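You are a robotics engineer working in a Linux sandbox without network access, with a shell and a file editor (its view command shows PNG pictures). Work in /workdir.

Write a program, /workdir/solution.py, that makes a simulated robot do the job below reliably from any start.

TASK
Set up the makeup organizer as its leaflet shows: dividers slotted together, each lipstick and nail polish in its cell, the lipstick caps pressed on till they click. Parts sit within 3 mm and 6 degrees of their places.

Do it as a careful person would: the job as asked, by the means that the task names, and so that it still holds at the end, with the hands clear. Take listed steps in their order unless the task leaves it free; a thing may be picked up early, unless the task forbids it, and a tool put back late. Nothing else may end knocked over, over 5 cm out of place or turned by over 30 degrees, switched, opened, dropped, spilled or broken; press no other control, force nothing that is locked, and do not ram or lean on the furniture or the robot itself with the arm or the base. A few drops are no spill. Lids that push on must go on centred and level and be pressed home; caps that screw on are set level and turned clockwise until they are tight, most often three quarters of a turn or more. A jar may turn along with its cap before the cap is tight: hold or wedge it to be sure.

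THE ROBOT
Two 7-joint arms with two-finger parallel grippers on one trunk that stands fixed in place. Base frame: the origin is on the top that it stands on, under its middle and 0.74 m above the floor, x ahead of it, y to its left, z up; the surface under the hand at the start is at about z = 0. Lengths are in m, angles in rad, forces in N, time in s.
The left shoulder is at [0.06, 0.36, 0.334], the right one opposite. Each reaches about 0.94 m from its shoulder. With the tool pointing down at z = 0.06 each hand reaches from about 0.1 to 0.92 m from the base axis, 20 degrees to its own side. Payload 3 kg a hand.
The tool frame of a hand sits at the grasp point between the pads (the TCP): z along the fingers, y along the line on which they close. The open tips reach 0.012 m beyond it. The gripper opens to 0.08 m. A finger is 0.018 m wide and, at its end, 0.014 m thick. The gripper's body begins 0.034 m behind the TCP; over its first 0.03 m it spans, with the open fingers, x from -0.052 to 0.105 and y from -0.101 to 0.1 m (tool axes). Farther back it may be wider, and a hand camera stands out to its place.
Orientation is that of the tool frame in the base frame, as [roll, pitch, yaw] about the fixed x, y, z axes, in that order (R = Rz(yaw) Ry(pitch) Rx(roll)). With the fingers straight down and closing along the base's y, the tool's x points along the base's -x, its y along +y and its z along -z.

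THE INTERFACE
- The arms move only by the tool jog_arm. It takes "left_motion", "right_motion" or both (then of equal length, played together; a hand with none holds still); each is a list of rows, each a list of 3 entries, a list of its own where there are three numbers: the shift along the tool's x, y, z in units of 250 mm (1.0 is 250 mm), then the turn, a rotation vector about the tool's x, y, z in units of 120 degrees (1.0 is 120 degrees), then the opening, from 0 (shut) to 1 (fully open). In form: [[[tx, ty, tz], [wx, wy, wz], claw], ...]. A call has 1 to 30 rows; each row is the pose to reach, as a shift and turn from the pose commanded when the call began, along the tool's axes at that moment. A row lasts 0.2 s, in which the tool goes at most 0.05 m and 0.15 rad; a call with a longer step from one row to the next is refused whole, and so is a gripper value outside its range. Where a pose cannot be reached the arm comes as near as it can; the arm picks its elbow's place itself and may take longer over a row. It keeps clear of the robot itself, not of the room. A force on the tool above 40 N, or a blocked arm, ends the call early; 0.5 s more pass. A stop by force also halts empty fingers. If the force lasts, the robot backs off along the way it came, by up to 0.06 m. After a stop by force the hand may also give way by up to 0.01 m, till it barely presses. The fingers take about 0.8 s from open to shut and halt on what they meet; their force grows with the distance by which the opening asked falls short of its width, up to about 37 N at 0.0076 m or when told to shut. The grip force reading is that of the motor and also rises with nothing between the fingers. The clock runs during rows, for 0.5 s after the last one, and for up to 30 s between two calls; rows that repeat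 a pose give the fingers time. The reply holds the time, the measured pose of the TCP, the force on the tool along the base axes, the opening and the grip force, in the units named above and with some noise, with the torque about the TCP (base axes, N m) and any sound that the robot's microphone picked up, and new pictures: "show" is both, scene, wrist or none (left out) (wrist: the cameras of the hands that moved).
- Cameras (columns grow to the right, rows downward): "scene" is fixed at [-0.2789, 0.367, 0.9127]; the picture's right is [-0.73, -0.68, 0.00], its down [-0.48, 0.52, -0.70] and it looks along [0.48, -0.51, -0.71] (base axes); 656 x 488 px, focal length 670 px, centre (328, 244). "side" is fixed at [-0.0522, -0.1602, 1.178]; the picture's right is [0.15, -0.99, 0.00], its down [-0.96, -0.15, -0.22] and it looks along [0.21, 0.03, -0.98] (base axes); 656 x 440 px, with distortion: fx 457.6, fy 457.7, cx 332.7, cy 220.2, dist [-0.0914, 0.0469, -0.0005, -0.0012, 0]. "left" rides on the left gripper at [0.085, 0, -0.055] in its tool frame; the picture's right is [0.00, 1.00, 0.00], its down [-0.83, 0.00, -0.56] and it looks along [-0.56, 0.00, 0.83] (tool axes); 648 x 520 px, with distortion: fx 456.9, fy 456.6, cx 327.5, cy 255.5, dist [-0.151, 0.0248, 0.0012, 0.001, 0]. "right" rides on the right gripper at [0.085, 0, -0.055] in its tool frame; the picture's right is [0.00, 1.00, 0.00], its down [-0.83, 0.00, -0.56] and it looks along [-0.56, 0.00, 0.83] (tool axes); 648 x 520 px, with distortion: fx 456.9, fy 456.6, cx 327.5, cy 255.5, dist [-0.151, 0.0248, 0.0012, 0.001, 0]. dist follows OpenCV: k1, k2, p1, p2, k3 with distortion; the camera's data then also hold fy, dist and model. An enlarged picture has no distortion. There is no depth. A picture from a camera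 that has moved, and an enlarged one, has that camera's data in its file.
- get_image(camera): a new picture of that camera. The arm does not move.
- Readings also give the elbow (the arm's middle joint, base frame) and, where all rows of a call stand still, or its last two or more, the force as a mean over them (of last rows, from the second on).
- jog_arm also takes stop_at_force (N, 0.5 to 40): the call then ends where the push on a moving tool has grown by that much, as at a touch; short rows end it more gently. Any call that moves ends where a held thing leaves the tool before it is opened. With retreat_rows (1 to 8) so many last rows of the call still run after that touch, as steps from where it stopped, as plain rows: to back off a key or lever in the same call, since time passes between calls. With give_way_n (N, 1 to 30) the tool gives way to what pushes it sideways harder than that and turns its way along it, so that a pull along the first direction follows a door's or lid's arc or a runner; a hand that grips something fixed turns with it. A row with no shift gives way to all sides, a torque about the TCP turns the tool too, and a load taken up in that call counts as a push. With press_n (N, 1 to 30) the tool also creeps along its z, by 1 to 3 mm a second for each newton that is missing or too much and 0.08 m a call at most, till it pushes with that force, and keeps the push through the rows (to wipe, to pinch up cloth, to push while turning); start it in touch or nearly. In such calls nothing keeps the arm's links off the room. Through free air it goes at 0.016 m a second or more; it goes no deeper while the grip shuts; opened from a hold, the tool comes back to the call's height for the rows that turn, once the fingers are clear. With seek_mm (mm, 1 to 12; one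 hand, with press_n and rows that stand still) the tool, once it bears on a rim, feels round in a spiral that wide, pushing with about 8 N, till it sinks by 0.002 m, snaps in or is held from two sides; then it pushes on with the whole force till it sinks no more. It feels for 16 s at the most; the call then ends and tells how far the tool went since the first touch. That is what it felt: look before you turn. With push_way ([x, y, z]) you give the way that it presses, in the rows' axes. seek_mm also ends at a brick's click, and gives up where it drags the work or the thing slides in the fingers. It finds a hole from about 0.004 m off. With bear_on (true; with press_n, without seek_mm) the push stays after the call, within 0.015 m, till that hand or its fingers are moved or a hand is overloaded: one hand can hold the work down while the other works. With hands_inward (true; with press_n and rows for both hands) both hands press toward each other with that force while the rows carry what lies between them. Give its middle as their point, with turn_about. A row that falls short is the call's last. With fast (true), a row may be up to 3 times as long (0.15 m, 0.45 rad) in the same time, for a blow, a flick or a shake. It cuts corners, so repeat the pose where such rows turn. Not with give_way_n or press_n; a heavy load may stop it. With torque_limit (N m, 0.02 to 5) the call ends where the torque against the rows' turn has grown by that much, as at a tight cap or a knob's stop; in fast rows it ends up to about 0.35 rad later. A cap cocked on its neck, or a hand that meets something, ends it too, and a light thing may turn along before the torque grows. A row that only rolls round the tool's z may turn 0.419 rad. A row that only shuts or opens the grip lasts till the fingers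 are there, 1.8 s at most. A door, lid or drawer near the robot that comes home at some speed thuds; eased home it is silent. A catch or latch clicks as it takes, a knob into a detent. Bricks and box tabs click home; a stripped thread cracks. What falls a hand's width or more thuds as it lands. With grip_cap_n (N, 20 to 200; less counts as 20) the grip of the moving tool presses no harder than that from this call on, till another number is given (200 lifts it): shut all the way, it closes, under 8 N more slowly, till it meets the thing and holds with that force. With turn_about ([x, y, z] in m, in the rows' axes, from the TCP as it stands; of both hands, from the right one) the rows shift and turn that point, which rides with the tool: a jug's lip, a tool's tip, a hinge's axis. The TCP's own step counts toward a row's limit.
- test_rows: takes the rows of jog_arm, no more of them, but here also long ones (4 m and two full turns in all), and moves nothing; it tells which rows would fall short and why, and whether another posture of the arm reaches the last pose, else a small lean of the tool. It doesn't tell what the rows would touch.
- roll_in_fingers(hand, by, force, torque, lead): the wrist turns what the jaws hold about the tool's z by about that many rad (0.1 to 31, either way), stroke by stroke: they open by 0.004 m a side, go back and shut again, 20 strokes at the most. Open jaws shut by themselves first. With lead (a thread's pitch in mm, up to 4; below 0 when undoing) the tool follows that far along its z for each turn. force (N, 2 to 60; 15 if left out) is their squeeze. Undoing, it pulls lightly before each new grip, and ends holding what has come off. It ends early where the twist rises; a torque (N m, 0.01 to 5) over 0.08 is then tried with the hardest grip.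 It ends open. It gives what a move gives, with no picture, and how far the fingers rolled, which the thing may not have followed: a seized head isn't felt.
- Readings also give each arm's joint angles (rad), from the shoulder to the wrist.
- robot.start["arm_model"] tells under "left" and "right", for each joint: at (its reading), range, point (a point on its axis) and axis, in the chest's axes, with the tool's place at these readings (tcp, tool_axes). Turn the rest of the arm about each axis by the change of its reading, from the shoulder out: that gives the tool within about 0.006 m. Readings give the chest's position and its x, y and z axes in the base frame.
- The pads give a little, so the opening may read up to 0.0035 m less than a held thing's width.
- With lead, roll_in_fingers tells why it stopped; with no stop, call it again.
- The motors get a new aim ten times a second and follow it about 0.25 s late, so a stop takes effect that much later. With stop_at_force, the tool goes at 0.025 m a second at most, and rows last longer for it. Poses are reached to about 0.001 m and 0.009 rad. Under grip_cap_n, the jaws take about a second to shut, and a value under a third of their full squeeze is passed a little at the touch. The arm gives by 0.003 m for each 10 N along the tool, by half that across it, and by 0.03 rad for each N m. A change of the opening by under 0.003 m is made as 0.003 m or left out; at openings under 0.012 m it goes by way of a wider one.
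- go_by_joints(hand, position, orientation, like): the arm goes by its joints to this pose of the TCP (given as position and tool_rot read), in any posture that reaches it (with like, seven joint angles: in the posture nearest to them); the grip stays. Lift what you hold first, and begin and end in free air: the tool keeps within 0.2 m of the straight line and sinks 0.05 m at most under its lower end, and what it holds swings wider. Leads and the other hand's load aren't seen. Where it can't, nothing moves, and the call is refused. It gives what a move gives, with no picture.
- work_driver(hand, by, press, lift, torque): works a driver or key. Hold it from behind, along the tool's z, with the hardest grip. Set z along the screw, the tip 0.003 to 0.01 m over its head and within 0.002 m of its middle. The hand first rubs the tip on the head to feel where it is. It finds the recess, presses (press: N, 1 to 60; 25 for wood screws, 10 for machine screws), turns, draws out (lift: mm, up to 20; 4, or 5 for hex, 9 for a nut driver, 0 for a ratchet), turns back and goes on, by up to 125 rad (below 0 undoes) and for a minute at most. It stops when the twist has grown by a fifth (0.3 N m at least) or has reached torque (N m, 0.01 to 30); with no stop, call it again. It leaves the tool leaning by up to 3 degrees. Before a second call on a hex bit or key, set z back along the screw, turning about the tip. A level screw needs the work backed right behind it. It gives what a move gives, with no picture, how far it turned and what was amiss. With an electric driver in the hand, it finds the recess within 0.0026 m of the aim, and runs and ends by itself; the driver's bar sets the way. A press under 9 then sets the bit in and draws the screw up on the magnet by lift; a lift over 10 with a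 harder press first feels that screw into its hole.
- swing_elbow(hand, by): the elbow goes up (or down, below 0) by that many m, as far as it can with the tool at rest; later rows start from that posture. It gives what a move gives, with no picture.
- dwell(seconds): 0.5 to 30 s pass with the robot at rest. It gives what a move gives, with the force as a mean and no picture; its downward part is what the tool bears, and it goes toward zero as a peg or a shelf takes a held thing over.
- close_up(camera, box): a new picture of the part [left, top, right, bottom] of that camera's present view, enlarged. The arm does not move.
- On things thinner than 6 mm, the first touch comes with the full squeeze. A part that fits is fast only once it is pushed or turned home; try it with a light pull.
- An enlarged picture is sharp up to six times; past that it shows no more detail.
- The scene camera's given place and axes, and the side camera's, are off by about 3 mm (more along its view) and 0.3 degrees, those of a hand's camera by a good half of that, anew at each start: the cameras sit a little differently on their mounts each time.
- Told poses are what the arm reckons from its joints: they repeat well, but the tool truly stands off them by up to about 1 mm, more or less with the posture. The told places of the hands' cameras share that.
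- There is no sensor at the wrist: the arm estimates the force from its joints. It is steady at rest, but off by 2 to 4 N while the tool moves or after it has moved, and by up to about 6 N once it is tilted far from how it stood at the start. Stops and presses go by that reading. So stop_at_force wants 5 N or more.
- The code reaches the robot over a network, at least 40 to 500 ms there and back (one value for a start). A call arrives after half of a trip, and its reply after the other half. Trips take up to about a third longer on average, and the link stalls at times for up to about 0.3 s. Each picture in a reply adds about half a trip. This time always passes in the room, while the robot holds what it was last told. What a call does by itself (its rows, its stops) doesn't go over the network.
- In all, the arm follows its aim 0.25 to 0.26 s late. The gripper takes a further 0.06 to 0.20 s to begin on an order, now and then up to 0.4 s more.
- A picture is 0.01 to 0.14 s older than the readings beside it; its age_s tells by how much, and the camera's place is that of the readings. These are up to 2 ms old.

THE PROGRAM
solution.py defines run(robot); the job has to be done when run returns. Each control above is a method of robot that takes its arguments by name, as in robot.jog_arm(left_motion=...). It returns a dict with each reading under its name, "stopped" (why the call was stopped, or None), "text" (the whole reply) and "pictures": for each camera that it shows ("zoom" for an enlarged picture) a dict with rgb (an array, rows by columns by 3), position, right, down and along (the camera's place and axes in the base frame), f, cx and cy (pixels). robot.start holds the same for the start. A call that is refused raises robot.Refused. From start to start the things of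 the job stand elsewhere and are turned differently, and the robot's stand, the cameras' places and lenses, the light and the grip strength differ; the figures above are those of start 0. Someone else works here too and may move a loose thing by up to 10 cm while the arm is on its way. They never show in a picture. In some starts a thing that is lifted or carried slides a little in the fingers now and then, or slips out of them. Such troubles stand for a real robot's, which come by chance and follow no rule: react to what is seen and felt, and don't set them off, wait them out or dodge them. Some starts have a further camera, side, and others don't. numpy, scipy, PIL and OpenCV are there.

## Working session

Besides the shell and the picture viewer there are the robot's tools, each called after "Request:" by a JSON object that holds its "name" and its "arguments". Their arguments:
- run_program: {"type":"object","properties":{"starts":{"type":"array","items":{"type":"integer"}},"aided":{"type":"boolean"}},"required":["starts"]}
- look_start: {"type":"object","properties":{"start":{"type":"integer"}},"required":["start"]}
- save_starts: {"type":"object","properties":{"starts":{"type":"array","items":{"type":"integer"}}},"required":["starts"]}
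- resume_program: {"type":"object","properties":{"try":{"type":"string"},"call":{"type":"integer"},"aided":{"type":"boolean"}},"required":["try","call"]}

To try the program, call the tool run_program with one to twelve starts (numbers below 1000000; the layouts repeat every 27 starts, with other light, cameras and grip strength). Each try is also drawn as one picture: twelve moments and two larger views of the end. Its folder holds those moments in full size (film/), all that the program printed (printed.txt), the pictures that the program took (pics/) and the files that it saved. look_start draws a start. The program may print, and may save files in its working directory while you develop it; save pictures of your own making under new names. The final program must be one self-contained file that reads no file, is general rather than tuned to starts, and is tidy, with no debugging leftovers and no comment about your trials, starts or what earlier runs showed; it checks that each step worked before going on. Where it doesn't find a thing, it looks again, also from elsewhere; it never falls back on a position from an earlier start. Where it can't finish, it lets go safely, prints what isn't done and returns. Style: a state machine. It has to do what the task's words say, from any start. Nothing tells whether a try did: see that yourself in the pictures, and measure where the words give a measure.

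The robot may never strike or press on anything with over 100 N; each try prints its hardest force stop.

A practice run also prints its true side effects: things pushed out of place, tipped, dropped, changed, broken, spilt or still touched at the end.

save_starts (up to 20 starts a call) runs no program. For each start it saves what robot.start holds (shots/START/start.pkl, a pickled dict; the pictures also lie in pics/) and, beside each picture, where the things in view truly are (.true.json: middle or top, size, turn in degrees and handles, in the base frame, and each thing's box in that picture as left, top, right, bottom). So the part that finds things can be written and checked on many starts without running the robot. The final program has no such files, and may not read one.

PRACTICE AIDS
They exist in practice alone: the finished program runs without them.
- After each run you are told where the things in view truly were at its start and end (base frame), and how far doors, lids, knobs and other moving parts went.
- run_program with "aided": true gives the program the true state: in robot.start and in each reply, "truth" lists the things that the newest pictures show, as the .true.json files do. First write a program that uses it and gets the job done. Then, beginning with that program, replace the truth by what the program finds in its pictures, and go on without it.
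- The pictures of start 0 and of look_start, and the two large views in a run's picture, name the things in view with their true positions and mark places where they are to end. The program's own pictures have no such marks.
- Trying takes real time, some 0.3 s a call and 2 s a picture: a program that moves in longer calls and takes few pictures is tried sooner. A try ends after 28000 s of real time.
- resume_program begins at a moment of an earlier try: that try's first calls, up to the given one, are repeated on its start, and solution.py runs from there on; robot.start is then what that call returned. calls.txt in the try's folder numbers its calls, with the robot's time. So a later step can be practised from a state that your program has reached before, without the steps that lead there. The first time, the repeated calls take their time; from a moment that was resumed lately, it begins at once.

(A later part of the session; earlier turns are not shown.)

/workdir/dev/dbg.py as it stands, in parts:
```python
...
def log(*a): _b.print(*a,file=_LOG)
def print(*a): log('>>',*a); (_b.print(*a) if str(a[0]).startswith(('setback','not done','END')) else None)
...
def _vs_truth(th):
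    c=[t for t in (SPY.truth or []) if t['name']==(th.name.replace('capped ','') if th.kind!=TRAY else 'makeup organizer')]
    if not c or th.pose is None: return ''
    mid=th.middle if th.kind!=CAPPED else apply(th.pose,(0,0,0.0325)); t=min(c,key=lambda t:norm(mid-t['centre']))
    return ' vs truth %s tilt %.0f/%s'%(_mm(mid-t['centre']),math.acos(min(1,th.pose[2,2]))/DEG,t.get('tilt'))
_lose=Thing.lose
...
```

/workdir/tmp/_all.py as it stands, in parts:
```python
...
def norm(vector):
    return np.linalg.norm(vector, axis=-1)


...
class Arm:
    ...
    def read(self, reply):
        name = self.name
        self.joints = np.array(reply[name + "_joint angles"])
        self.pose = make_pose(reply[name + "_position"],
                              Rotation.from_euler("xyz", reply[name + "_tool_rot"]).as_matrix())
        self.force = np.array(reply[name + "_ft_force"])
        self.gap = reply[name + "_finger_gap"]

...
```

Request:
{"name": "run_program", "arguments": {"starts": [133,142,143,144,145,146,147,148,149,150,152,156], "aided": true}}

```text
start 133: the program ran to its end; ended at 1487 s after 850 calls; force stops 0; side effects: none; picture: runs/032_start133/film.png
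truly, at the start (base frame, m): makeup organizer middle [0.155, -0.125, 0.017], turned 116.0 degrees; long divider middle [0.492, 0.249, 0.022], turned -85.0 degrees; short divider middle [0.452, 0.246, 0.022], turned -85.0 degrees; short divider middle [0.412, 0.243, 0.022], turned -85.0 degrees; short divider middle [0.372, 0.239, 0.022], turned -85.0 degrees; red lipstick middle [0.465, -0.146, 0.033], turned 121.0 degrees; red nail polish middle [0.373, -0.043, 0.036], turned 6.0 degrees; pink lipstick middle [0.311, -0.052, 0.033], turned -36.0 degrees; pink nail polish middle [0.386, -0.112, 0.036], turned -118.0 degrees; orange lipstick middle [0.452, -0.227, 0.033], turned 58.0 degrees; orange nail polish middle [0.303, -0.19, 0.036], turned 106.0 degrees; purple lipstick middle [0.453, -0.042, 0.033], turned 86.0 degrees; purple nail polish middle [0.367, -0.404, 0.036], turned 30.0 degrees; lipstick cap middle [0.191, 0.057, 0.012], turned -36.0 degrees; lipstick cap middle [0.531, -0.371, 0.012], turned 123.0 degrees; lipstick cap middle [0.173, -0.302, 0.012], turned -31.0 degrees
truly, at the end (base frame, m): makeup organizer middle [0.155, -0.125, 0.017], turned 116.0 degrees; long divider middle [0.158, -0.124, 0.024], turned 116.0 degrees; short divider middle [0.154, -0.126, 0.024], turned -154.0 degrees; short divider middle [0.172, -0.162, 0.024], turned -154.0 degrees; short divider middle [0.137, -0.089, 0.024], turned -154.0 degrees; red lipstick middle [0.198, -0.171, 0.043], turned 147.0 degrees; red nail polish middle [0.167, -0.187, 0.046], turned 117.0 degrees; pink lipstick middle [0.181, -0.134, 0.043], turned -1.0 degrees; pink nail polish middle [0.149, -0.15, 0.046], turned -64.0 degrees; orange lipstick middle [0.164, -0.099, 0.043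], turned -32.0 degrees; orange nail polish middle [0.133, -0.115, 0.046], turned 26.0 degrees; purple lipstick middle [0.147, -0.063, 0.043], turned 52.0 degrees; purple nail polish middle [0.115, -0.078, 0.046], turned -63.0 degrees; lipstick cap middle [0.198, -0.171, 0.063], turned -33.0 degrees; lipstick cap middle [0.164, -0.099, 0.063], turned -19.0 degrees; lipstick cap middle [0.181, -0.134, 0.063], turned 102.0 degrees
setback: the lipstick cap did not go in
setback: the lipstick cap did not go in
END t=1487 real=2241 setbacks=2

start 142: the program ran to its end; ended at 1675 s after 802 calls; force stops 0; side effects: none; picture: runs/032_start142/film.png
truly, at the start (base frame, m): makeup organizer middle [0.317, -0.011, 0.017], turned 178.0 degrees; long divider middle [0.388, 0.14, 0.022], turned -113.0 degrees; short divider middle [0.352, 0.156, 0.022], turned -113.0 degrees; short divider middle [0.315, 0.171, 0.022], turned -113.0 degrees; short divider middle [0.278, 0.187, 0.022], turned -113.0 degrees; red lipstick middle [0.398, -0.319, 0.033], turned 140.0 degrees; red nail polish middle [0.386, -0.444, 0.036], turned -109.0 degrees; pink lipstick middle [0.233, -0.167, 0.033], turned 152.0 degrees; pink nail polish middle [0.238, -0.48, 0.036], turned -5.0 degrees; orange lipstick middle [0.178, -0.202, 0.033], turned -28.0 degrees; orange nail polish middle [0.357, -0.105, 0.036], turned -75.0 degrees; purple lipstick middle [0.294, -0.339, 0.033], turned -125.0 degrees; purple nail polish middle [0.365, -0.232, 0.036], turned 38.0 degrees; lipstick cap middle [0.311, 0.069, 0.012], turned 161.0 degrees; lipstick cap middle [0.336, -0.531, 0.012], turned -63.0 degrees; lipstick cap middle [0.266, -0.106, 0.012], turned 132.0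 degrees
truly, at the end (base frame, m): makeup organizer middle [0.316, -0.011, 0.017], turned 178.0 degrees; long divider middle [0.317, -0.007, 0.024], turned 178.0 degrees; short divider middle [0.276, -0.009, 0.024], turned -92.0 degrees; short divider middle [0.316, -0.011, 0.024], turned -92.0 degrees; short divider middle [0.356, -0.012, 0.024], turned -92.0 degrees; red lipstick middle [0.377, 0.006, 0.043], turned -177.0 degrees; red nail polish middle [0.376, -0.03, 0.046], turned -1.0 degrees; pink lipstick middle [0.337, 0.009, 0.043], turned 150.0 degrees; pink nail polish middle [0.335, -0.028, 0.046], turned -94.0 degrees; orange lipstick middle [0.298, 0.01, 0.043], turned -106.0 degrees; orange nail polish middle [0.295, -0.027, 0.046], turned -2.0 degrees; purple lipstick middle [0.258, 0.011, 0.043], turned 143.0 degrees; purple nail polish middle [0.256, -0.024, 0.046], turned -2.0 degrees; lipstick cap middle [0.258, 0.011, 0.063], turned 15.0 degrees; lipstick cap middle [0.337, 0.009, 0.063], turned 26.0 degrees; lipstick cap middle [0.298, 0.01, 0.063], turned -48.0 degrees
END t=1675 real=2293 setbacks=0

start 143: the program ran to its end; ended at 2010 s after 984 calls; force stops 0; side effects: none; picture: runs/032_start143/film.png
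truly, at the start (base frame, m): makeup organizer middle [0.283, 0.03, 0.017], turned -86.0 degrees; long divider middle [0.419, 0.204, 0.022], turned -82.0 degrees; short divider middle [0.379, 0.199, 0.022], turned -82.0 degrees; short divider middle [0.34, 0.193, 0.022], turned -82.0 degrees; short divider middle [0.3, 0.188, 0.022], turned -82.0 degrees; red lipstick middle [0.269, -0.342, 0.033], turned -158.0 degrees; red nail polish middle [0.458, 0.054, 0.036], turned -58.0 degrees; pink lipstick middle [0.459, -0.055, 0.033], turned 87.0 degrees; pink nail polish middle [0.257, -0.16, 0.036], turned -97.0 degrees; orange lipstick middle [0.21, -0.325, 0.033], turned -20.0 degrees; orange nail polish middle [0.387, -0.241, 0.036], turned -76.0 degrees; purple lipstick middle [0.392, 0.071, 0.033], turned 91.0 degrees; purple nail polish middle [0.355, -0.332, 0.036], turned -39.0 degrees; lipstick cap middle [0.209, -0.105, 0.012], turned 94.0 degrees; lipstick cap middle [0.386, -0.004, 0.012], turned -147.0 degrees; lipstick cap middle [0.361, -0.43, 0.012], turned 114.0 degrees
truly, at the end (base frame, m): makeup organizer middle [0.283, 0.029, 0.017], turned -86.0 degrees; long divider middle [0.279, 0.029, 0.024], turned -86.0 degrees; short divider middle [0.286, -0.011, 0.024], turned 4.0 degrees; short divider middle [0.28, 0.069, 0.024], turned 4.0 degrees; short divider middle [0.283, 0.029, 0.024], turned 4.0 degrees; red lipstick middle [0.26, 0.086, 0.043], turned 116.0 degrees; red nail polish middle [0.294, 0.091, 0.046], turned -87.0 degrees; pink lipstick middle [0.26, 0.048, 0.043], turned 150.0 degrees; pink nail polish middle [0.298, 0.05, 0.046], turned -86.0 degrees; orange lipstick middle [0.265, 0.007, 0.043], turned -107.0 degrees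; orange nail polish middle [0.301, 0.01, 0.046], turned -87.0 degrees; purple lipstick middle [0.267, -0.033, 0.043], turned 169.0 degrees; purple nail polish middle [0.303, -0.03, 0.046], turned -86.0 degrees; lipstick cap middle [0.26, 0.048, 0.063], turned -104.0 degrees; lipstick cap middle [0.26, 0.086, 0.063], turned -89.0 degrees; lipstick cap middle [0.265, 0.007, 0.063], turned -27.0 degrees
setback: the short divider did not go in
setback: the short divider did not go in
setback: the lipstick cap is not where it was
setback: the lipstick cap did not go in
setback: the lipstick cap did not go in
END t=2010 real=2771 setbacks=5

start 144: the program ran to its end; ended at 1733 s after 970 calls; force stops 0; side effects: none; picture: runs/032_start144/film.png
truly, at the start (base frame, m): makeup organizer middle [0.288, -0.089, 0.017], turned 48.0 degrees; long divider middle [0.38, 0.177, 0.022], turned -60.0 degrees; short divider middle [0.345, 0.157, 0.022], turned -60.0 degrees; short divider middle [0.31, 0.138, 0.022], turned -60.0 degrees; short divider middle [0.276, 0.118, 0.022], turned -60.0 degrees; red lipstick middle [0.529, -0.388, 0.033], turned -83.0 degrees; red nail polish middle [0.45, -0.039, 0.036], turned -5.0 degrees; pink lipstick middle [0.46, -0.12, 0.033], turned 175.0 degrees; pink nail polish middle [0.352, -0.317, 0.036], turned -147.0 degrees; orange lipstick middle [0.328, -0.573, 0.033], turned -131.0 degrees; orange nail polish middle [0.353, -0.427, 0.036], turned 9.0 degrees; purple lipstick middle [0.247, -0.38, 0.033], turned 143.0 degrees; purple nail polish middle [0.144, -0.138, 0.036], turned 114.0 degrees; lipstick cap middle [0.233, -0.545, 0.012], turned -163.0 degrees; lipstick cap middle [0.294, -0.432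, 0.012], turned 173.0 degrees; lipstick cap middle [0.226, -0.302, 0.012], turned -168.0 degrees
truly, at the end (base frame, m): makeup organizer middle [0.287, -0.089, 0.017], turned 48.0 degrees; long divider middle [0.29, -0.092, 0.024], turned -132.0 degrees; short divider middle [0.287, -0.089, 0.024], turned 138.0 degrees; short divider middle [0.261, -0.119, 0.024], turned 138.0 degrees; short divider middle [0.314, -0.059, 0.024], turned 138.0 degrees; red lipstick middle [0.262, -0.147, 0.043], turned 69.0 degrees; red nail polish middle [0.236, -0.125, 0.046], turned 138.0 degrees; pink lipstick middle [0.289, -0.118, 0.043], turned 14.0 degrees; pink nail polish middle [0.263, -0.094, 0.046], turned 47.0 degrees; orange lipstick middle [0.316, -0.087, 0.043], turned -54.0 degrees; orange nail polish middle [0.289, -0.064, 0.046], turned 139.0 degrees; purple lipstick middle [0.343, -0.058, 0.043], turned 176.0 degrees; purple nail polish middle [0.316, -0.033, 0.046], turned 138.0 degrees; lipstick cap middle [0.289, -0.118, 0.063], turned 14.0 degrees; lipstick cap middle [0.343, -0.058, 0.063], turned 34.0 degrees; lipstick cap middle [0.316, -0.087, 0.063], turned 17.0 degrees
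setback: the lipstick cap did not go in
setback: the lipstick cap did not go in
setback: the lipstick cap did not go in
setback: the lipstick cap did not go in
setback: the lipstick cap did not go in
setback: the lipstick cap did not go in
setback: the lipstick cap did not go in
END t=1733 real=2457 setbacks=7

start 145: the program ran to its end; ended at 1568 s after 881 calls; force stops 0; side effects: none; picture: runs/032_start145/film.png
truly, at the start (base frame, m): makeup organizer middle [0.337, 0.002, 0.017], turned -89.0 degrees; long divider middle [0.499, 0.233, 0.022], turned -113.0 degrees; short divider middle [0.462, 0.248, 0.022], turned -113.0 degrees; short divider middle [0.426, 0.264, 0.022], turned -113.0 degrees; short divider middle [0.389, 0.279, 0.022], turned -113.0 degrees; red lipstick middle [0.219, -0.333, 0.033], turned 70.0 degrees; red nail polish middle [0.271, 0.161, 0.036], turned -38.0 degrees; pink lipstick middle [0.385, -0.194, 0.033], turned -153.0 degrees; pink nail polish middle [0.277, -0.163, 0.036], turned 3.0 degrees; orange lipstick middle [0.179, -0.09, 0.033], turned 157.0 degrees; orange nail polish middle [0.208, 0.058, 0.036], turned -131.0 degrees; purple lipstick middle [0.403, -0.261, 0.033], turned -9.0 degrees; purple nail polish middle [0.292, -0.263, 0.036], turned -21.0 degrees; lipstick cap middle [0.23, -0.034, 0.012], turned 17.0 degrees; lipstick cap middle [0.428, -0.102, 0.012], turned 28.0 degrees; lipstick cap middle [0.161, -0.147, 0.012], turned 153.0 degrees
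truly, at the end (base frame, m): makeup organizer middle [0.337, 0.0, 0.017], turned -88.0 degrees; long divider middle [0.334, 0.0, 0.024], turned -88.0 degrees; short divider middle [0.338, 0.001, 0.024], turned 1.0 degrees; short divider middle [0.336, 0.04, 0.024], turned 2.0 degrees; short divider middle [0.339, -0.04, 0.024], turned 2.0 degrees; red lipstick middle [0.317, 0.059, 0.043], turned 12.0 degrees; red nail polish middle [0.351, 0.061, 0.046], turned 0.0 degrees; pink lipstick middle [0.317, 0.019, 0.043], turned -122.0 degrees; pink nail polish middle [0.353, 0.021, 0.046], turned 2.0 degrees; orange lipstick middle [0.318, -0.02, 0.043], turned 129.0 degrees; orange nail polish middle [0.355, -0.019, 0.046], turned -89.0 degrees; purple lipstick middle [0.318, -0.061, 0.043], turned 128.0 degrees; purple nail polish middle [0.355, -0.058, 0.046], turned -88.0 degrees; lipstick cap middle [0.318, -0.061, 0.063], turned 52.0 degrees; lipstick cap middle [0.318, -0.02, 0.063], turned -76.0 degrees; lipstick cap middle [0.317, 0.019, 0.063], turned -63.0 degrees
setback: the lipstick cap did not go in
setback: the lipstick cap did not go in
setback: the lipstick cap did not go in
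setback: the lipstick cap did not go in
setback: the lipstick cap did not go in
setback: the lipstick cap did not go in
END t=1568 real=2345 setbacks=6

start 146: the program ran to its end; ended at 1553 s after 821 calls; force stops 0; side effects: none; picture: runs/032_start146/film.png
truly, at the start (base frame, m): makeup organizer middle [0.254, -0.073, 0.017], turned -69.0 degrees; long divider middle [0.319, 0.138, 0.022], turned -96.0 degrees; short divider middle [0.279, 0.143, 0.022], turned -96.0 degrees; short divider middle [0.24, 0.147, 0.022], turned -96.0 degrees; short divider middle [0.2, 0.152, 0.022], turned -96.0 degrees; red lipstick middle [0.24, -0.426, 0.033], turned 122.0 degrees; red nail polish middle [0.461, -0.066, 0.036], turned -43.0 degrees; pink lipstick middle [0.39, -0.359, 0.033], turned 82.0 degrees; pink nail polish middle [0.177, -0.246, 0.036], turned -139.0 degrees; orange lipstick middle [0.296, -0.25, 0.033], turned -39.0 degrees; orange nail polish middle [0.448, -0.372, 0.036], turned 25.0 degrees; purple lipstick middle [0.328, -0.386, 0.033], turned -20.0 degrees; purple nail polish middle [0.533, -0.478, 0.036], turned 146.0 degrees; lipstick cap middle [0.35, -0.508, 0.012], turned 158.0 degrees; lipstick cap middle [0.379, -0.249, 0.012], turned 4.0 degrees; lipstick cap middle [0.385, -0.035, 0.012], turned 98.0 degrees
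truly, at the end (base frame, m): makeup organizer middle [0.255, -0.075, 0.017], turned -69.0 degrees; long divider middle [0.251, -0.076, 0.024], turned -69.0 degrees; short divider middle [0.269, -0.112, 0.024], turned 21.0 degrees; short divider middle [0.255, -0.074, 0.024], turned 21.0 degrees; short divider middle [0.241, -0.037, 0.024], turned 21.0 degrees; red lipstick middle [0.215, -0.024, 0.043], turned -97.0 degrees; red nail polish middle [0.249, -0.013, 0.046], turned -158.0 degrees; pink lipstick middle [0.23, -0.063, 0.043], turned 178.0 degrees; pink nail polish middle [0.262, -0.051, 0.046], turned -159.0 degrees; orange lipstick middle [0.243, -0.1, 0.043], turned -138.0 degrees; orange nail polish middle [0.277, -0.087, 0.046], turned 110.0 degrees; purple lipstick middle [0.257, -0.137, 0.043], turned -119.0 degrees; purple nail polish middle [0.291, -0.125, 0.046], turned -160.0 degrees; lipstick cap middle [0.243, -0.1, 0.063], turned -45.0 degrees; lipstick cap middle [0.215, -0.024, 0.063], turned 66.0 degrees; lipstick cap middle [0.23, -0.063, 0.063], turned -34.0 degrees
setback: the lipstick cap did not go in
setback: the lipstick cap did not go in
setback: the lipstick cap did not go in
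setback: the lipstick cap did not go in
END t=1552 real=2116 setbacks=4

start 147: the program ran to its end; ended at 1541 s after 793 calls; force stops 0; side effects: none; picture: runs/032_start147/film.png
truly, at the start (base frame, m): makeup organizer middle [0.232, 0.086, 0.017], turned 24.0 degrees; long divider middle [0.462, 0.259, 0.022], turned -94.0 degrees; short divider middle [0.422, 0.261, 0.022], turned -94.0 degrees; short divider middle [0.382, 0.264, 0.022], turned -94.0 degrees; short divider middle [0.343, 0.267, 0.022], turned -94.0 degrees; red lipstick middle [0.307, -0.069, 0.033], turned 93.0 degrees; red nail polish middle [0.226, -0.328, 0.036], turned 14.0 degrees; pink lipstick middle [0.068, -0.083, 0.033], turned -134.0 degrees; pink nail polish middle [0.213, -0.468, 0.036], turned -86.0 degrees; orange lipstick middle [0.428, -0.474, 0.033], turned -13.0 degrees; orange nail polish middle [0.416, -0.255, 0.036], turned 143.0 degrees; purple lipstick middle [0.364, -0.326, 0.033], turned -144.0 degrees; purple nail polish middle [0.373, -0.401, 0.036], turned 48.0 degrees; lipstick cap middle [0.398, 0.005, 0.012], turned -101.0 degrees; lipstick cap middle [0.342, -0.132, 0.012], turned -166.0 degrees; lipstick cap middle [0.22, -0.042, 0.012], turned 54.0 degrees
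truly, at the end (base frame, m): makeup organizer middle [0.233, 0.086, 0.017], turned 24.0 degrees; long divider middle [0.234, 0.083, 0.024], turned 24.0 degrees; short divider middle [0.269, 0.103, 0.024], turned 114.0 degrees; short divider middle [0.196, 0.07, 0.024], turned 114.0 degrees; short divider middle [0.233, 0.087, 0.024], turned 114.0 degrees; red lipstick middle [0.186, 0.043, 0.043], turned 72.0 degrees; red nail polish middle [0.171, 0.077, 0.046], turned -66.0 degrees; pink lipstick middle [0.221, 0.06, 0.043], turned -110.0 degrees; pink nail polish middle [0.208, 0.093, 0.046], turned 24.0 degrees; orange lipstick middle [0.258, 0.076, 0.043], turned 131.0 degrees; orange nail polish middle [0.244, 0.108, 0.046], turned -156.0 degrees; purple lipstick middle [0.297, 0.092, 0.043], turned 120.0 degrees; purple nail polish middle [0.281, 0.125, 0.046], turned 114.0 degrees; lipstick cap middle [0.186, 0.043, 0.063], turned -23.0 degrees; lipstick cap middle [0.221, 0.06, 0.063], turned -7.0 degrees; lipstick cap middle [0.297, 0.092, 0.063], turned 83.0 degrees
END t=1540 real=2111 setbacks=0

start 148: the program ran to its end; ended at 1426 s after 805 calls; force stops 0; side effects: none; picture: runs/032_start148/film.png
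truly, at the start (base frame, m): makeup organizer middle [0.195, -0.051, 0.017], turned -173.0 degrees; long divider middle [0.315, 0.135, 0.022], turned -68.0 degrees; short divider middle [0.278, 0.12, 0.022], turned -68.0 degrees; short divider middle [0.241, 0.105, 0.022], turned -68.0 degrees; short divider middle [0.204, 0.09, 0.022], turned -68.0 degrees; red lipstick middle [0.354, -0.189, 0.033], turned -75.0 degrees; red nail polish middle [0.359, -0.022, 0.036], turned -3.0 degrees; pink lipstick middle [0.578, -0.461, 0.033], turned -104.0 degrees; pink nail polish middle [0.316, -0.301, 0.036], turned 108.0 degrees; orange lipstick middle [0.385, -0.095, 0.033], turned 17.0 degrees; orange nail polish middle [0.478, -0.378, 0.036], turned -141.0 degrees; purple lipstick middle [0.422, -0.232, 0.033], turned 154.0 degrees; purple nail polish middle [0.276, -0.229, 0.036], turned -104.0 degrees; lipstick cap middle [0.443, -0.545, 0.012], turned 115.0 degrees; lipstick cap middle [0.328, -0.456, 0.012], turned 14.0 degrees; lipstick cap middle [0.457, -0.012, 0.012], turned -161.0 degrees
truly, at the end (base frame, m): makeup organizer middle [0.196, -0.051, 0.017], turned -173.0 degrees; long divider middle [0.196, -0.047, 0.024], turned 7.0 degrees; short divider middle [0.197, -0.051, 0.024], turned -83.0 degrees; short divider middle [0.236, -0.047, 0.024], turned -83.0 degrees; short divider middle [0.157, -0.056, 0.024], turned -83.0 degrees; red lipstick middle [0.253, -0.024, 0.043], turned -24.0 degrees; red nail polish middle [0.258, -0.059, 0.046], turned -84.0 degrees; pink lipstick middle [0.215, -0.027, 0.043], turned 42.0 degrees; pink nail polish middle [0.219, -0.066, 0.046], turned 7.0 degrees; orange lipstick middle [0.175, -0.034, 0.043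], turned -142.0 degrees; orange nail polish middle [0.179, -0.07, 0.046], turned -83.0 degrees; purple lipstick middle [0.136, -0.039, 0.043], turned 11.0 degrees; purple nail polish middle [0.139, -0.075, 0.046], turned -173.0 degrees; lipstick cap middle [0.215, -0.027, 0.063], turned 21.0 degrees; lipstick cap middle [0.253, -0.024, 0.063], turned 59.0 degrees; lipstick cap middle [0.175, -0.034, 0.063], turned 97.0 degrees
setback: things near the lipstick cap have moved
END t=1425 real=2061 setbacks=1

start 149: the program ran to its end; ended at 1483 s after 862 calls; force stops 0; side effects: none; picture: runs/032_start149/film.png
truly, at the start (base frame, m): makeup organizer middle [0.255, 0.048, 0.017], turned 89.0 degrees; long divider middle [0.447, 0.204, 0.022], turned -116.0 degrees; short divider middle [0.411, 0.222, 0.022], turned -116.0 degrees; short divider middle [0.375, 0.239, 0.022], turned -116.0 degrees; short divider middle [0.339, 0.257, 0.022], turned -116.0 degrees; red lipstick middle [0.157, -0.165, 0.033], turned -5.0 degrees; red nail polish middle [0.429, -0.014, 0.036], turned 156.0 degrees; pink lipstick middle [0.449, -0.382, 0.033], turned 113.0 degrees; pink nail polish middle [0.294, -0.156, 0.036], turned -55.0 degrees; orange lipstick middle [0.232, -0.317, 0.033], turned -96.0 degrees; orange nail polish middle [0.286, -0.392, 0.036], turned 178.0 degrees; purple lipstick middle [0.292, -0.213, 0.033], turned 49.0 degrees; purple nail polish middle [0.612, -0.304, 0.036], turned 31.0 degrees; lipstick cap middle [0.302, -0.265, 0.012], turned -79.0 degrees; lipstick cap middle [0.371, 0.011, 0.012], turned -150.0 degrees; lipstick cap middle [0.095, -0.117, 0.012], turned 25.0 degrees
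truly, at the end (base frame, m): makeup organizer middle [0.255, 0.048, 0.017], turned 89.0 degrees; long divider middle [0.259, 0.048, 0.024], turned 89.0 degrees; short divider middle [0.253, 0.008, 0.024], turned 179.0 degrees; short divider middle [0.255, 0.048, 0.024], turned 179.0 degrees; short divider middle [0.255, 0.088, 0.024], turned 179.0 degrees; red lipstick middle [0.274, -0.011, 0.043], turned 8.0 degrees; red nail polish middle [0.237, -0.012, 0.046], turned 180.0 degrees; pink lipstick middle [0.275, 0.027, 0.043], turned -128.0 degrees; pink nail polish middle [0.238, 0.029, 0.046], turned -1.0 degrees; orange lipstick middle [0.276, 0.068, 0.043], turned 173.0 degrees; orange nail polish middle [0.239, 0.069, 0.046], turned -1.0 degrees; purple lipstick middle [0.276, 0.109, 0.043], turned 32.0 degrees; purple nail polish middle [0.24, 0.108, 0.046], turned -91.0 degrees; lipstick cap middle [0.275, 0.027, 0.063], turned 77.0 degrees; lipstick cap middle [0.276, 0.068, 0.063], turned 42.0 degrees; lipstick cap middle [0.274, -0.011, 0.063], turned 53.0 degrees
setback: the lipstick cap did not go in
setback: the lipstick cap did not go in
END t=1482 real=2151 setbacks=2

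start 150: the program ran to its end; ended at 1450 s after 846 calls; force stops 0; side effects: none; picture: runs/032_start150/film.png
truly, at the start (base frame, m): makeup organizer middle [0.369, -0.114, 0.017], turned -92.0 degrees; long divider middle [0.353, 0.094, 0.022], turned -73.0 degrees; short divider middle [0.315, 0.082, 0.022], turned -73.0 degrees; short divider middle [0.277, 0.071, 0.022], turned -73.0 degrees; short divider middle [0.238, 0.059, 0.022], turned -73.0 degrees; red lipstick middle [0.249, -0.055, 0.033], turned -15.0 degrees; red nail polish middle [0.351, -0.339, 0.036], turned -85.0 degrees; pink lipstick middle [0.256, -0.103, 0.033], turned -43.0 degrees; pink nail polish middle [0.192, -0.35, 0.036], turned 11.0 degrees; orange lipstick middle [0.285, -0.479, 0.033], turned -125.0 degrees; orange nail polish middle [0.614, -0.295, 0.036], turned 112.0 degrees; purple lipstick middle [0.191, -0.141, 0.033], turned -55.0 degrees; purple nail polish middle [0.288, -0.334, 0.036], turned -37.0 degrees; lipstick cap middle [0.263, -0.228, 0.012], turned 24.0 degrees; lipstick cap middle [0.467, -0.113, 0.012], turned -141.0 degrees; lipstick cap middle [0.115, -0.237, 0.012], turned -140.0 degrees
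truly, at the end (base frame, m): makeup organizer middle [0.369, -0.113, 0.017], turned -92.0 degrees; long divider middle [0.365, -0.113, 0.024], turned -92.0 degrees; short divider middle [0.368, -0.113, 0.024], turned -2.0 degrees; short divider middle [0.371, -0.073, 0.024], turned -2.0 degrees; short divider middle [0.368, -0.153, 0.024], turned -2.0 degrees; red lipstick middle [0.351, -0.053, 0.043], turned -166.0 degrees; red nail polish middle [0.387, -0.054, 0.046], turned -94.0 degrees; pink lipstick middle [0.349, -0.092, 0.043], turned -15.0 degrees; pink nail polish middle [0.386, -0.094, 0.046], turned -2.0 degrees; orange lipstick middle [0.348, -0.133, 0.043], turned -157.0 degrees; orange nail polish middle [0.384, -0.134, 0.046], turned 178.0 degrees; purple lipstick middle [0.347, -0.174, 0.043], turned 153.0 degrees; purple nail polish middle [0.383, -0.174, 0.046], turned -92.0 degrees; lipstick cap middle [0.348, -0.133, 0.063], turned -45.0 degrees; lipstick cap middle [0.351, -0.053, 0.063], turned -53.0 degrees; lipstick cap middle [0.347, -0.174, 0.063], turned -34.0 degrees
END t=1450 real=2052 setbacks=0

start 152: the program ran to its end; ended at 1656 s after 959 calls; force stops 0; side effects: none; picture: runs/032_start152/film.png
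truly, at the start (base frame, m): makeup organizer middle [0.276, -0.06, 0.017], turned -4.0 degrees; long divider middle [0.275, 0.089, 0.022], turned -114.0 degrees; short divider middle [0.238, 0.105, 0.022], turned -114.0 degrees; short divider middle [0.202, 0.121, 0.022], turned -114.0 degrees; short divider middle [0.165, 0.137, 0.022], turned -114.0 degrees; red lipstick middle [0.223, -0.178, 0.033], turned -12.0 degrees; red nail polish middle [0.521, -0.353, 0.036], turned 36.0 degrees; pink lipstick middle [0.343, -0.167, 0.033], turned 137.0 degrees; pink nail polish middle [0.342, -0.321, 0.036], turned 115.0 degrees; orange lipstick middle [0.048, -0.228, 0.033], turned -171.0 degrees; orange nail polish middle [0.337, -0.408, 0.036], turned -48.0 degrees; purple lipstick middle [0.366, 0.029, 0.033], turned -151.0 degrees; purple nail polish middle [0.348, -0.222, 0.036], turned 172.0 degrees; lipstick cap middle [0.161, -0.445, 0.012], turned 20.0 degrees; lipstick cap middle [0.253, -0.293, 0.012], turned -90.0 degrees; lipstick cap middle [0.375, -0.592, 0.012], turned 2.0 degrees
truly, at the end (base frame, m): makeup organizer middle [0.277, -0.06, 0.017], turned -4.0 degrees; long divider middle [0.276, -0.064, 0.024], turned -3.0 degrees; short divider middle [0.236, -0.058, 0.024], turned 86.0 degrees; short divider middle [0.276, -0.06, 0.024], turned 86.0 degrees; short divider middle [0.316, -0.062, 0.024], turned 86.0 degrees; red lipstick middle [0.216, -0.075, 0.043], turned -120.0 degrees; red nail polish middle [0.217, -0.041, 0.046], turned 176.0 degrees; pink lipstick middle [0.255, -0.079, 0.043], turned -107.0 degrees; pink nail polish middle [0.258, -0.043, 0.046], turned 87.0 degrees; orange lipstick middle [0.296, -0.082, 0.043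], turned 65.0 degrees; orange nail polish middle [0.298, -0.045, 0.046], turned -3.0 degrees; purple lipstick middle [0.336, -0.083, 0.043], turned 146.0 degrees; purple nail polish middle [0.338, -0.048, 0.046], turned -4.0 degrees; lipstick cap middle [0.296, -0.082, 0.063], turned -62.0 degrees; lipstick cap middle [0.255, -0.079, 0.063], turned -80.0 degrees; lipstick cap middle [0.216, -0.075, 0.063], turned 42.0 degrees
setback: the lipstick cap is not where it was
setback: the lipstick cap did not go in
setback: the lipstick cap did not go in
END t=1656 real=2390 setbacks=3

start 156: the program ran to its end; ended at 1439 s after 870 calls; force stops 0; side effects: none; picture: runs/032_start156/film.png
truly, at the start (base frame, m): makeup organizer middle [0.272, 0.025, 0.017], turned 0.0 degrees; long divider middle [0.376, 0.194, 0.022], turned -75.0 degrees; short divider middle [0.337, 0.183, 0.022], turned -75.0 degrees; short divider middle [0.299, 0.173, 0.022], turned -75.0 degrees; short divider middle [0.26, 0.162, 0.022], turned -75.0 degrees; red lipstick middle [0.369, -0.066, 0.033], turned 2.0 degrees; red nail polish middle [0.335, -0.125, 0.036], turned -114.0 degrees; pink lipstick middle [0.23, -0.082, 0.033], turned 163.0 degrees; pink nail polish middle [0.423, -0.487, 0.036], turned 13.0 degrees; orange lipstick middle [0.285, -0.252, 0.033], turned -9.0 degrees; orange nail polish middle [0.162, -0.427, 0.036], turned 54.0 degrees; purple lipstick middle [0.405, -0.207, 0.033], turned 58.0 degrees; purple nail polish middle [0.372, -0.381, 0.036], turned -66.0 degrees; lipstick cap middle [0.244, -0.193, 0.012], turned -33.0 degrees; lipstick cap middle [0.259, -0.434, 0.012], turned 14.0 degrees; lipstick cap middle [0.328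, -0.502, 0.012], turned 26.0 degrees
truly, at the end (base frame, m): makeup organizer middle [0.273, 0.025, 0.017], turned 0.0 degrees; long divider middle [0.273, 0.021, 0.024], turned 0.0 degrees; short divider middle [0.233, 0.026, 0.024], turned 90.0 degrees; short divider middle [0.313, 0.025, 0.024], turned 90.0 degrees; short divider middle [0.273, 0.025, 0.024], turned 90.0 degrees; red lipstick middle [0.213, 0.006, 0.043], turned 1.0 degrees; red nail polish middle [0.214, 0.042, 0.046], turned -180.0 degrees; pink lipstick middle [0.253, 0.005, 0.043], turned -137.0 degrees; pink nail polish middle [0.253, 0.041, 0.046], turned -90.0 degrees; orange lipstick middle [0.292, 0.005, 0.043], turned 81.0 degrees; orange nail polish middle [0.293, 0.041, 0.046], turned -180.0 degrees; purple lipstick middle [0.333, 0.006, 0.043], turned -107.0 degrees; purple nail polish middle [0.332, 0.041, 0.046], turned 0.0 degrees; lipstick cap middle [0.292, 0.005, 0.063], turned -23.0 degrees; lipstick cap middle [0.253, 0.005, 0.063], turned -19.0 degrees; lipstick cap middle [0.333, 0.006, 0.063], turned 60.0 degrees
setback: the lipstick cap did not go in
setback: the lipstick cap did not go in
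setback: the lipstick cap did not go in
setback: the lipstick cap did not go in
setback: the pink nail polish slipped out of the fingers
setback: the pink nail polish slipped out of the fingers
END t=1439 real=2144 setbacks=6
```

```bash
cd /workdir/dev; ls ../runs | tail -3; grep -c upright_reach src/g_plan.py; ./sm 032_ 3000 | sed -e 's/; #[0-9]* \(long\|short\|red lip\|pink lip\|orange lip\|purple lip\) [LR][0-9]*//g' | cut -c1-620
```

```text
032_start150
032_start152
032_start156
2
== 032_start133 |slip(0.3,0.3,2.53)|slip(0.6,0.5,-3.22)|slip(0.5,0.8,-3.45)|slip(-0.0,2.9,0.24); #375 cap L46; #430 cap R52|slip(-1.7,-0.0,0.00)|! x2; #513 cap R12|SD535 cap R12; #544 cap L46; #597 pink pol L0|SD614 pink pol L0; #623 cap R12|SD645 cap R0; #654 cap L38; #706 red pol L12; #737 pink pol L0; #769 orange pol L0; #801 purple pol L12|END t=1487 real=2241 setbacks=2
== 032_start142 |slip(0.2,-0.2,-0.48); #375 cap R46; #432 cap R46; #485 cap L12|SD505 cap L12; #514 cap L46; #568 cap R25|SD589 cap R0; #598 cap L38; #651 red pol R12; #685 pink pol R38; #719 orange pol L0; #755 purple pol L0|END t=1675 real=2293 setbacks=0
== 032_start143 |! x2; #419 cap R12|SD435 cap R12; #444 cap L0|SD465 cap L0; #474 cap R38|LOST cap|!!cap is not where it was|SEARCH #488 [1034s]; #502 cap R38; #558 cap L0|SD581 cap L0; #590 cap L38; #639 cap R38|SD660 cap R38; #669 cap L46|slip(-3.0,-3.0,-0.15); #722 cap R25|SD743 cap R0; #752 cap L38|! x2; #833 red pol R0; #868 pink pol L0; #904 orange pol L0; #936 purple pol L12|END t=2010 real=2771 setbacks=5
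== 032_start144 REF|miss|slip(0.3,-0.4,0.24); #398 cap R46; #455 cap R52; #511 cap L25|SD535 cap L25; #544 cap R38|! x7|SD662 cap R38; #671 cap R38; #720 cap R0|SD743 cap R0; #752 cap L38; #811 red pol L0; #843 pink pol L0; #879 orange pol R25; #914 purple pol L0|END t=1733 real=2457 setbacks=7
== 032_start145 ; #366 cap R46; #424 cap L46|slip(-0.5,0.1,0.87)|slip(-1.8,1.6,-0.22)|! x5|slip(1.9,-1.2,-6.09)|!; #559 cap L0|SD577 cap L0; #586 cap R38; #640 cap L38|SD663 cap L38; #672 cap R46; #728 red pol R0; #760 pink pol L0; #797 orange pol R0; #832 purple pol L0|END t=1568 real=2345 setbacks=6
== 032_start146 ; #409 cap R38; #461 cap R46|! x4; #561 cap R46; #616 cap R38; #673 red pol L0|slip(0.0,-1.1,0.24); #704 pink pol L25|slip(0.3,-1.4,0.16); #737 orange pol R12; #771 purple pol R12|END t=1552 real=2116 setbacks=4
== 032_start147 |slip(0.2,-1.1,0.23)|slip(0.3,-0.4,-0.24)|slip(0.1,-0.4,-0.33); #370 cap L46; #419 cap L38|slip(0.3,0.1,-2.98); #469 cap L0|SD486 cap L0; #495 cap R38; #548 cap L25|SD569 cap L25; #578 cap R38; #632 red pol L25|slip(0.5,-2.2,0.14); #672 pink pol R25; #711 orange pol R0; #744 purple pol R12|END t=1540 real=2111 setbacks=0
== 032_start148 |slip(-0.3,2.8,-0.77); #362 cap R46; #413 cap R46; #463 cap R12|SD480 cap R12; #489 cap L38|LOST cap|!!things near the cap have moved; #506 cap R38; #562 cap L0|SD583 cap L0; #592 cap L38; #646 red pol L0; #677 pink pol L0; #714 orange pol R12; #749 purple pol L0|END t=1425 real=2061 setbacks=1
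== 032_start149 |slip(-0.4,0.8,3.09)|slip(0.8,1.4,-3.88)|slip(0.4,1.8,-0.14); #378 cap R52; #434 cap R46; #483 cap L0|SD505 cap L0; #514 cap R38|! x2; #594 cap L12|SD616 cap L12; #625 cap R38; #685 red pol L0|slip(0.1,24.4,-0.10)|SD705 red pol L0; #714 red pol L0|slip(0.0,-0.9,0.33); #745 pink pol L0; #776 orange pol R38; #811 purple pol R12|END t=1482 real=2151 setbacks=2
== 032_start150 ; #209 cap L12|SD227 cap L12; #387 cap L46; #440 cap R52; #494 cap L12|SD515 cap L12; #524 cap L38; #576 cap L34|SD595 cap L34; #604 cap R38; #667 red pol L12; #699 pink pol L34|REF|SD721 pink pol L34; #730 pink pol L0; #762 orange pol R12; #797 purple pol L25|END t=1450 real=2052 setbacks=0
== 032_start152 |slip(0.7,2.2,-4.06); #391 cap R46; #445 cap L12|LOST cap|!!cap is not where it was|SEARCH #455 [802s]; #476 cap L12|SD495 cap L0; #504 cap L38|slip(1.0,0.9,0.48); #556 cap R52|SD581 cap R0; #590 cap R0|SD606 cap R0; #615 cap L38|! x2; #697 cap R46|SD720 cap R0; #729 cap L38|slip(-1.9,1.3,-0.28); #787 red pol R12; #823 pink pol L0; #864 orange pol R25; #900 purple pol L0|END t=1656 real=2390 setbacks=3
== 032_start156 |slip(0.1,-0.3,-0.45)|slip(0.1,0.9,-3.03); #371 cap R46|! x2; #451 cap R38; #505 cap L46|! x2; #589 cap R12|SD609 cap R12; #618 cap R38; #667 red pol L12; #704 pink pol R0|LOST pink pol|!!pink pol slipped out of the fingers|SEARCH #721 [1178s]; #731 pink pol R0|LOST pink pol|!!pink pol slipped out of the fingers|SEARCH #745 [1224s]; #755 pink pol R0; #787 orange pol R60; #822 purple pol R25|END t=1439 real=2144 setbacks=6
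```

```bash
cd /workdir/dev; n=$(grep -n "cap did not go in" ../runs/032_start145/log.txt | head -1 | cut -d: -f1); sed -n "$((n-24)),$((n+56))p" ../runs/032_start145/log.txt | grep -v "picture$" | sed -e 's/lipstick cap/cap/; s/ vs truth/ vs/; s/(left hand.*//; s/(right hand.*//' | cut -c1-150
```

```text
TAKE #439 [802s] 
    #440 804.6 jog l p[160.9 -147.4 17.8] F[-2.2, 2.2, 0.9] gap 48.2/0 
    #441 806.2 jog l p[161.0 -147.4 17.5] F[-2.4, 2.5, 0.8] gap 23.4/28 
    #442 808.8 jog l p[160.9 -147.2 47.6] F[-1.4, 3.4, 1.0] gap 23.4/28 
    #443 810.2 jog l p[160.7 -147.4 102.8] F[0.2, 2.4, 0.3] gap 23.4/28 
CARRY #443 [810s] 
      held cap s=0.73 [-0.2 0.2 -0.1](-0.01 -0.01 -0.56) vs [-0.3 -0.3 0.5] tilt 90/90
INSERT #448 [817s] cap left tilt 44
      fit tray s=0.81 d[0.9 1.2 -0.3](0.4) vs [0.5 1.3 -0.9] tilt 0/0
      held cap s=0.77 [-0.5 0.1 0.1](-0.24 0.87 -0.85) vs [-0.5 -0.0 0.4] tilt 1/1 SLIP
      fit pink lipstick s=0.59 d[-0.5 0.0 0.1](0.0) vs [-0.0 0.2 -0.6] tilt 0/0
    #451 818.9 jog l p[318.8 16.0 157.4] F[-2.4, 1.3, 1.2] gap 23.4/28 
    #452 823.6 jog l p[318.8 15.3 95.6] F[0.3, 0.3, -0.3] gap 23.4/28 
      fit tray s=0.80 d[-0.4 -0.3 0.1](-0.2) vs [0.1 1.0 -0.9] tilt 0/0
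      held cap s=0.73 [-1.8 -0.2 1.6](0.39 -0.22 0.20) vs [-1.3 2.2 -0.2] tilt 0/1 SLIP
      fit pink lipstick s=0.75 d[0.1 -0.1 0.0](-0.0) vs [-0.3 -0.1 -0.5] tilt 0/0
    #455 825.7 jog l p[319.5 13.3 93.8] F[-0.3, 0.6, -0.3] gap 23.4/28 
    #456 829.3 jog l p[319.7 13.0 82.3] F[-1.8, 0.2, 2.4] gap 23.4/28 stopped in row 15 
>> setback: the cap did not go in
RECOVER #456 [829s] 
    #457 831.9 jog l p[320.0 13.2 112.2] F[-2.1, 0.8, -1.1] gap 23.4/28 
    #458 833.3 jog l p[319.6 12.8 166.9] F[-0.1, 0.8, 0.2] gap 23.4/29 
CHOOSE #458 [833s] 
CARRY #458 [833s] 
      held cap s=0.81 [-0.0 -0.0 0.0](0.08 -0.05 -0.03) vs [-1.5 1.8 0.1] tilt 0/0
INSERT #461 [835s] cap left tilt 45
      fit tray s=0.80 d[0.2 0.3 0.0](0.3) vs [0.3 1.3 -0.9] tilt 0/0
      held cap s=0.82 [-0.0 -0.0 0.0](0.06 -0.05 -0.05) vs [-1.4 1.8 1.0] tilt 0/0
      fit pink lipstick s=0.58 d[-0.3 0.2 0.0](-0.0) vs [-0.5 0.3 -0.5] tilt 0/0
    #464 836.0 jog l p[319.8 13.1 157.6] F[0.4, 0.1, 0.7] gap 23.4/28 
    #465 840.8 jog l p[320.0 13.5 95.9] F[-0.9, 0.8, 0.1] gap 23.2/28 
      fit tray s=0.80 d[0.1 -0.6 0.3](-0.0) vs [0.4 0.7 -0.5] tilt 0/0
      held cap s=0.74 [-0.0 -0.0 0.0](-0.05 -0.07 0.12) vs [-1.1 2.5 0.1] tilt 0/0
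      fit pink lipstick s=0.77 d[0.4 0.2 -0.0](-0.0) vs [-0.0 -0.2 -0.2] tilt 0/0
    #468 842.7 jog l p[320.7 12.4 94.9] F[-1.5, 0.9, 0.6] gap 23.2/28 
    #469 846.4 jog l p[320.7 11.5 82.6] F[-2.2, 1.1, 2.9] gap 23.2/28 stopped in row 16 
>> setback: the cap did not go in
RECOVER #469 [846s] 
    #470 849.0 jog l p[321.2 11.5 112.5] F[-0.9, 0.4, 0.5] gap 23.2/28 
    #471 850.4 jog l p[321.0 11.6 168.1] F[-1.7, -0.1, 0.7] gap 23.2/28 
CHOOSE #471 [850s] 
CARRY #471 [850s] 
      held cap s=0.83 [-0.0 -0.0 0.0](0.06 -0.05 0.00) vs [-1.1 2.6 0.3] tilt 0/0
INSERT #474 [852s] cap left tilt 45
      fit tray s=0.81 d[-0.1 0.5 -0.5](0.1) vs [0.4 1.2 -1.0] tilt 0/0
      held cap s=0.82 [-0.0 -0.0 0.0](0.07 -0.05 0.02) vs [-1.4 2.7 0.1] tilt 0/0
      fit pink lipstick s=0.56 d[-0.2 0.0 -0.1](-0.0) vs [-0.3 0.4 -0.8] tilt 0/0
    #477 853.1 jog l p[320.1 13.8 157.8] F[-0.9, 0.6, 0.9] gap 23.2/28 
    #478 857.9 jog l p[319.8 13.7 96.2] F[-0.5, 1.6, 0.0] gap 23.2/28 
      fit tray s=0.81 d[-0.2 -1.1 0.5](-0.2) vs [0.2 0.1 -0.5] tilt 0/0
      held cap s=0.74 [-0.0 -0.1 0.0](0.04 -0.05 0.16) vs [-1.2 2.7 0.4] tilt 0/0
      fit pink lipstick s=0.76 d[0.5 0.3 0.1](-0.0) vs [0.0 -0.4 -0.1] tilt 0/0
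    #481 859.6 jog l p[319.9 13.5 95.1] F[-0.6, 1.0, 0.2] gap 23.2/28 
    #482 863.8 jog l p[319.1 13.7 81.0] F[0.1, 2.1, 2.3] gap 23.2/28 stopped in row 18 
>> setback: the cap did not go in
RECOVER #482 [864s] 
    #483 866.6 jog l p[319.3 13.9 110.5] F[-0.3, -0.2, 0.7] gap 23.2/28 
    #484 868.0 jog l p[319.6 14.3 165.9] F[-2.8, -0.7, -0.4] gap 23.2/28 
CHOOSE #484 [868s] 
CARRY #484 [868s] 
      held cap s=0.82 [-0.0 -0.0 0.0](0.03 -0.05 0.04) vs [-1.5 2.3 0.1] tilt 0/1
```

```bash
cd /workdir/dev; cat > /tmp/a.py <<'E'
import re,glob,numpy as np
np.set_printoptions(precision=1,suppress=True)
rows=[]
for f in sorted(glob.glob('/workdir/runs/027*/log.txt')+glob.glob('/workdir/runs/03[12]*/log.txt')):
    s=open(f).read(); prev=None
    for m in re.finditer(r'INSERT #(\d+) \S+ lipstick cap (\w+) tilt (\d+)\n(.*?)\n(CHECK|RECOVER)',s,re.S):
        b=m.group(4)
        h=re.findall(r'held lipstick cap s=(\S+) .*? vs truth \[(.*?)\]',b); l=re.findall(r'fit \w+ lipstick s=(\S+) .*? vs truth \[(.*?)\]',b)
        ok=m.group(5)=='CHECK'; first=prev is None or prev; prev=ok
        if len(h)<2 or len(l)<2 or not first: continue
        eh=np.array(h[-1][1].split(),float); el=np.array(l[-1][1].split(),float); e0=np.array(h[0][1].split(),float)
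        rows.append((ok,np.linalg.norm((eh-el)[:2]),np.linalg.norm((e0-el)[:2]),np.linalg.norm(eh[:2]),np.linalg.norm(el[:2]),float(h[-1][0]),'SLIP' in b,f.split('/')[-2],m.group(1),m.group(3)))
ok=[r for r in rows if r[0]]; print(len(rows),len(ok),'ok err pct',np.percentile([r[1] for r in ok],[25,50,75,90,100]),'slips',sum(r[6] for r in ok))
for r in rows:
    if not r[0]: print('rel %.1f (first look %.1f) held %.1f lip %.1f s %.2f'%r[1:6],*r[6:])
E
python3 /tmp/a.py
```

```text
97 81 ok err pct [  0.5   0.7  37.9  42.3 201.4] slips 5
rel 3.0 (first look 2.6) held 0.6 lip 2.4 s 0.81 False 027_start54 458 52
rel 0.5 (first look 1.5) held 0.4 lip 0.4 s 0.85 True 027_start55 673 52
rel 0.8 (first look 0.8) held 0.6 lip 0.3 s 0.80 False 027_start57 459 44
rel 0.6 (first look 0.2) held 0.5 lip 0.8 s 0.83 False 027_start57 701 52
rel 1.1 (first look 1.1) held 1.5 lip 0.5 s 0.86 True 027_start59 668 52
rel 0.6 (first look 0.6) held 0.7 lip 0.6 s 0.73 True 027_start75 502 50
rel 1.1 (first look 1.7) held 0.9 lip 0.2 s 0.87 False 031_start133 398 44
rel 1.9 (first look 1.8) held 1.8 lip 0.1 s 0.74 False 032_start133 452 38
rel 38.3 (first look 39.0) held 38.3 lip 0.1 s 0.79 False 032_start143 774 52
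rel 1.4 (first look 1.0) held 0.8 lip 0.7 s 0.81 False 032_start144 569 52
rel 2.5 (first look 0.2) held 2.6 lip 0.3 s 0.73 True 032_start145 448 44
rel 1.0 (first look 1.2) held 1.0 lip 0.1 s 0.79 False 032_start146 479 44
rel 0.6 (first look 1.6) held 0.2 lip 0.8 s 0.79 False 032_start149 537 52
rel 0.5 (first look 1.1) held 0.6 lip 0.6 s 0.87 False 032_start152 640 52
rel 200.5 (first look 200.9) held 200.9 lip 0.8 s 0.90 False 032_start156 393 44
rel 0.5 (first look 0.7) held 0.7 lip 0.3 s 0.79 False 032_start156 530 44
```

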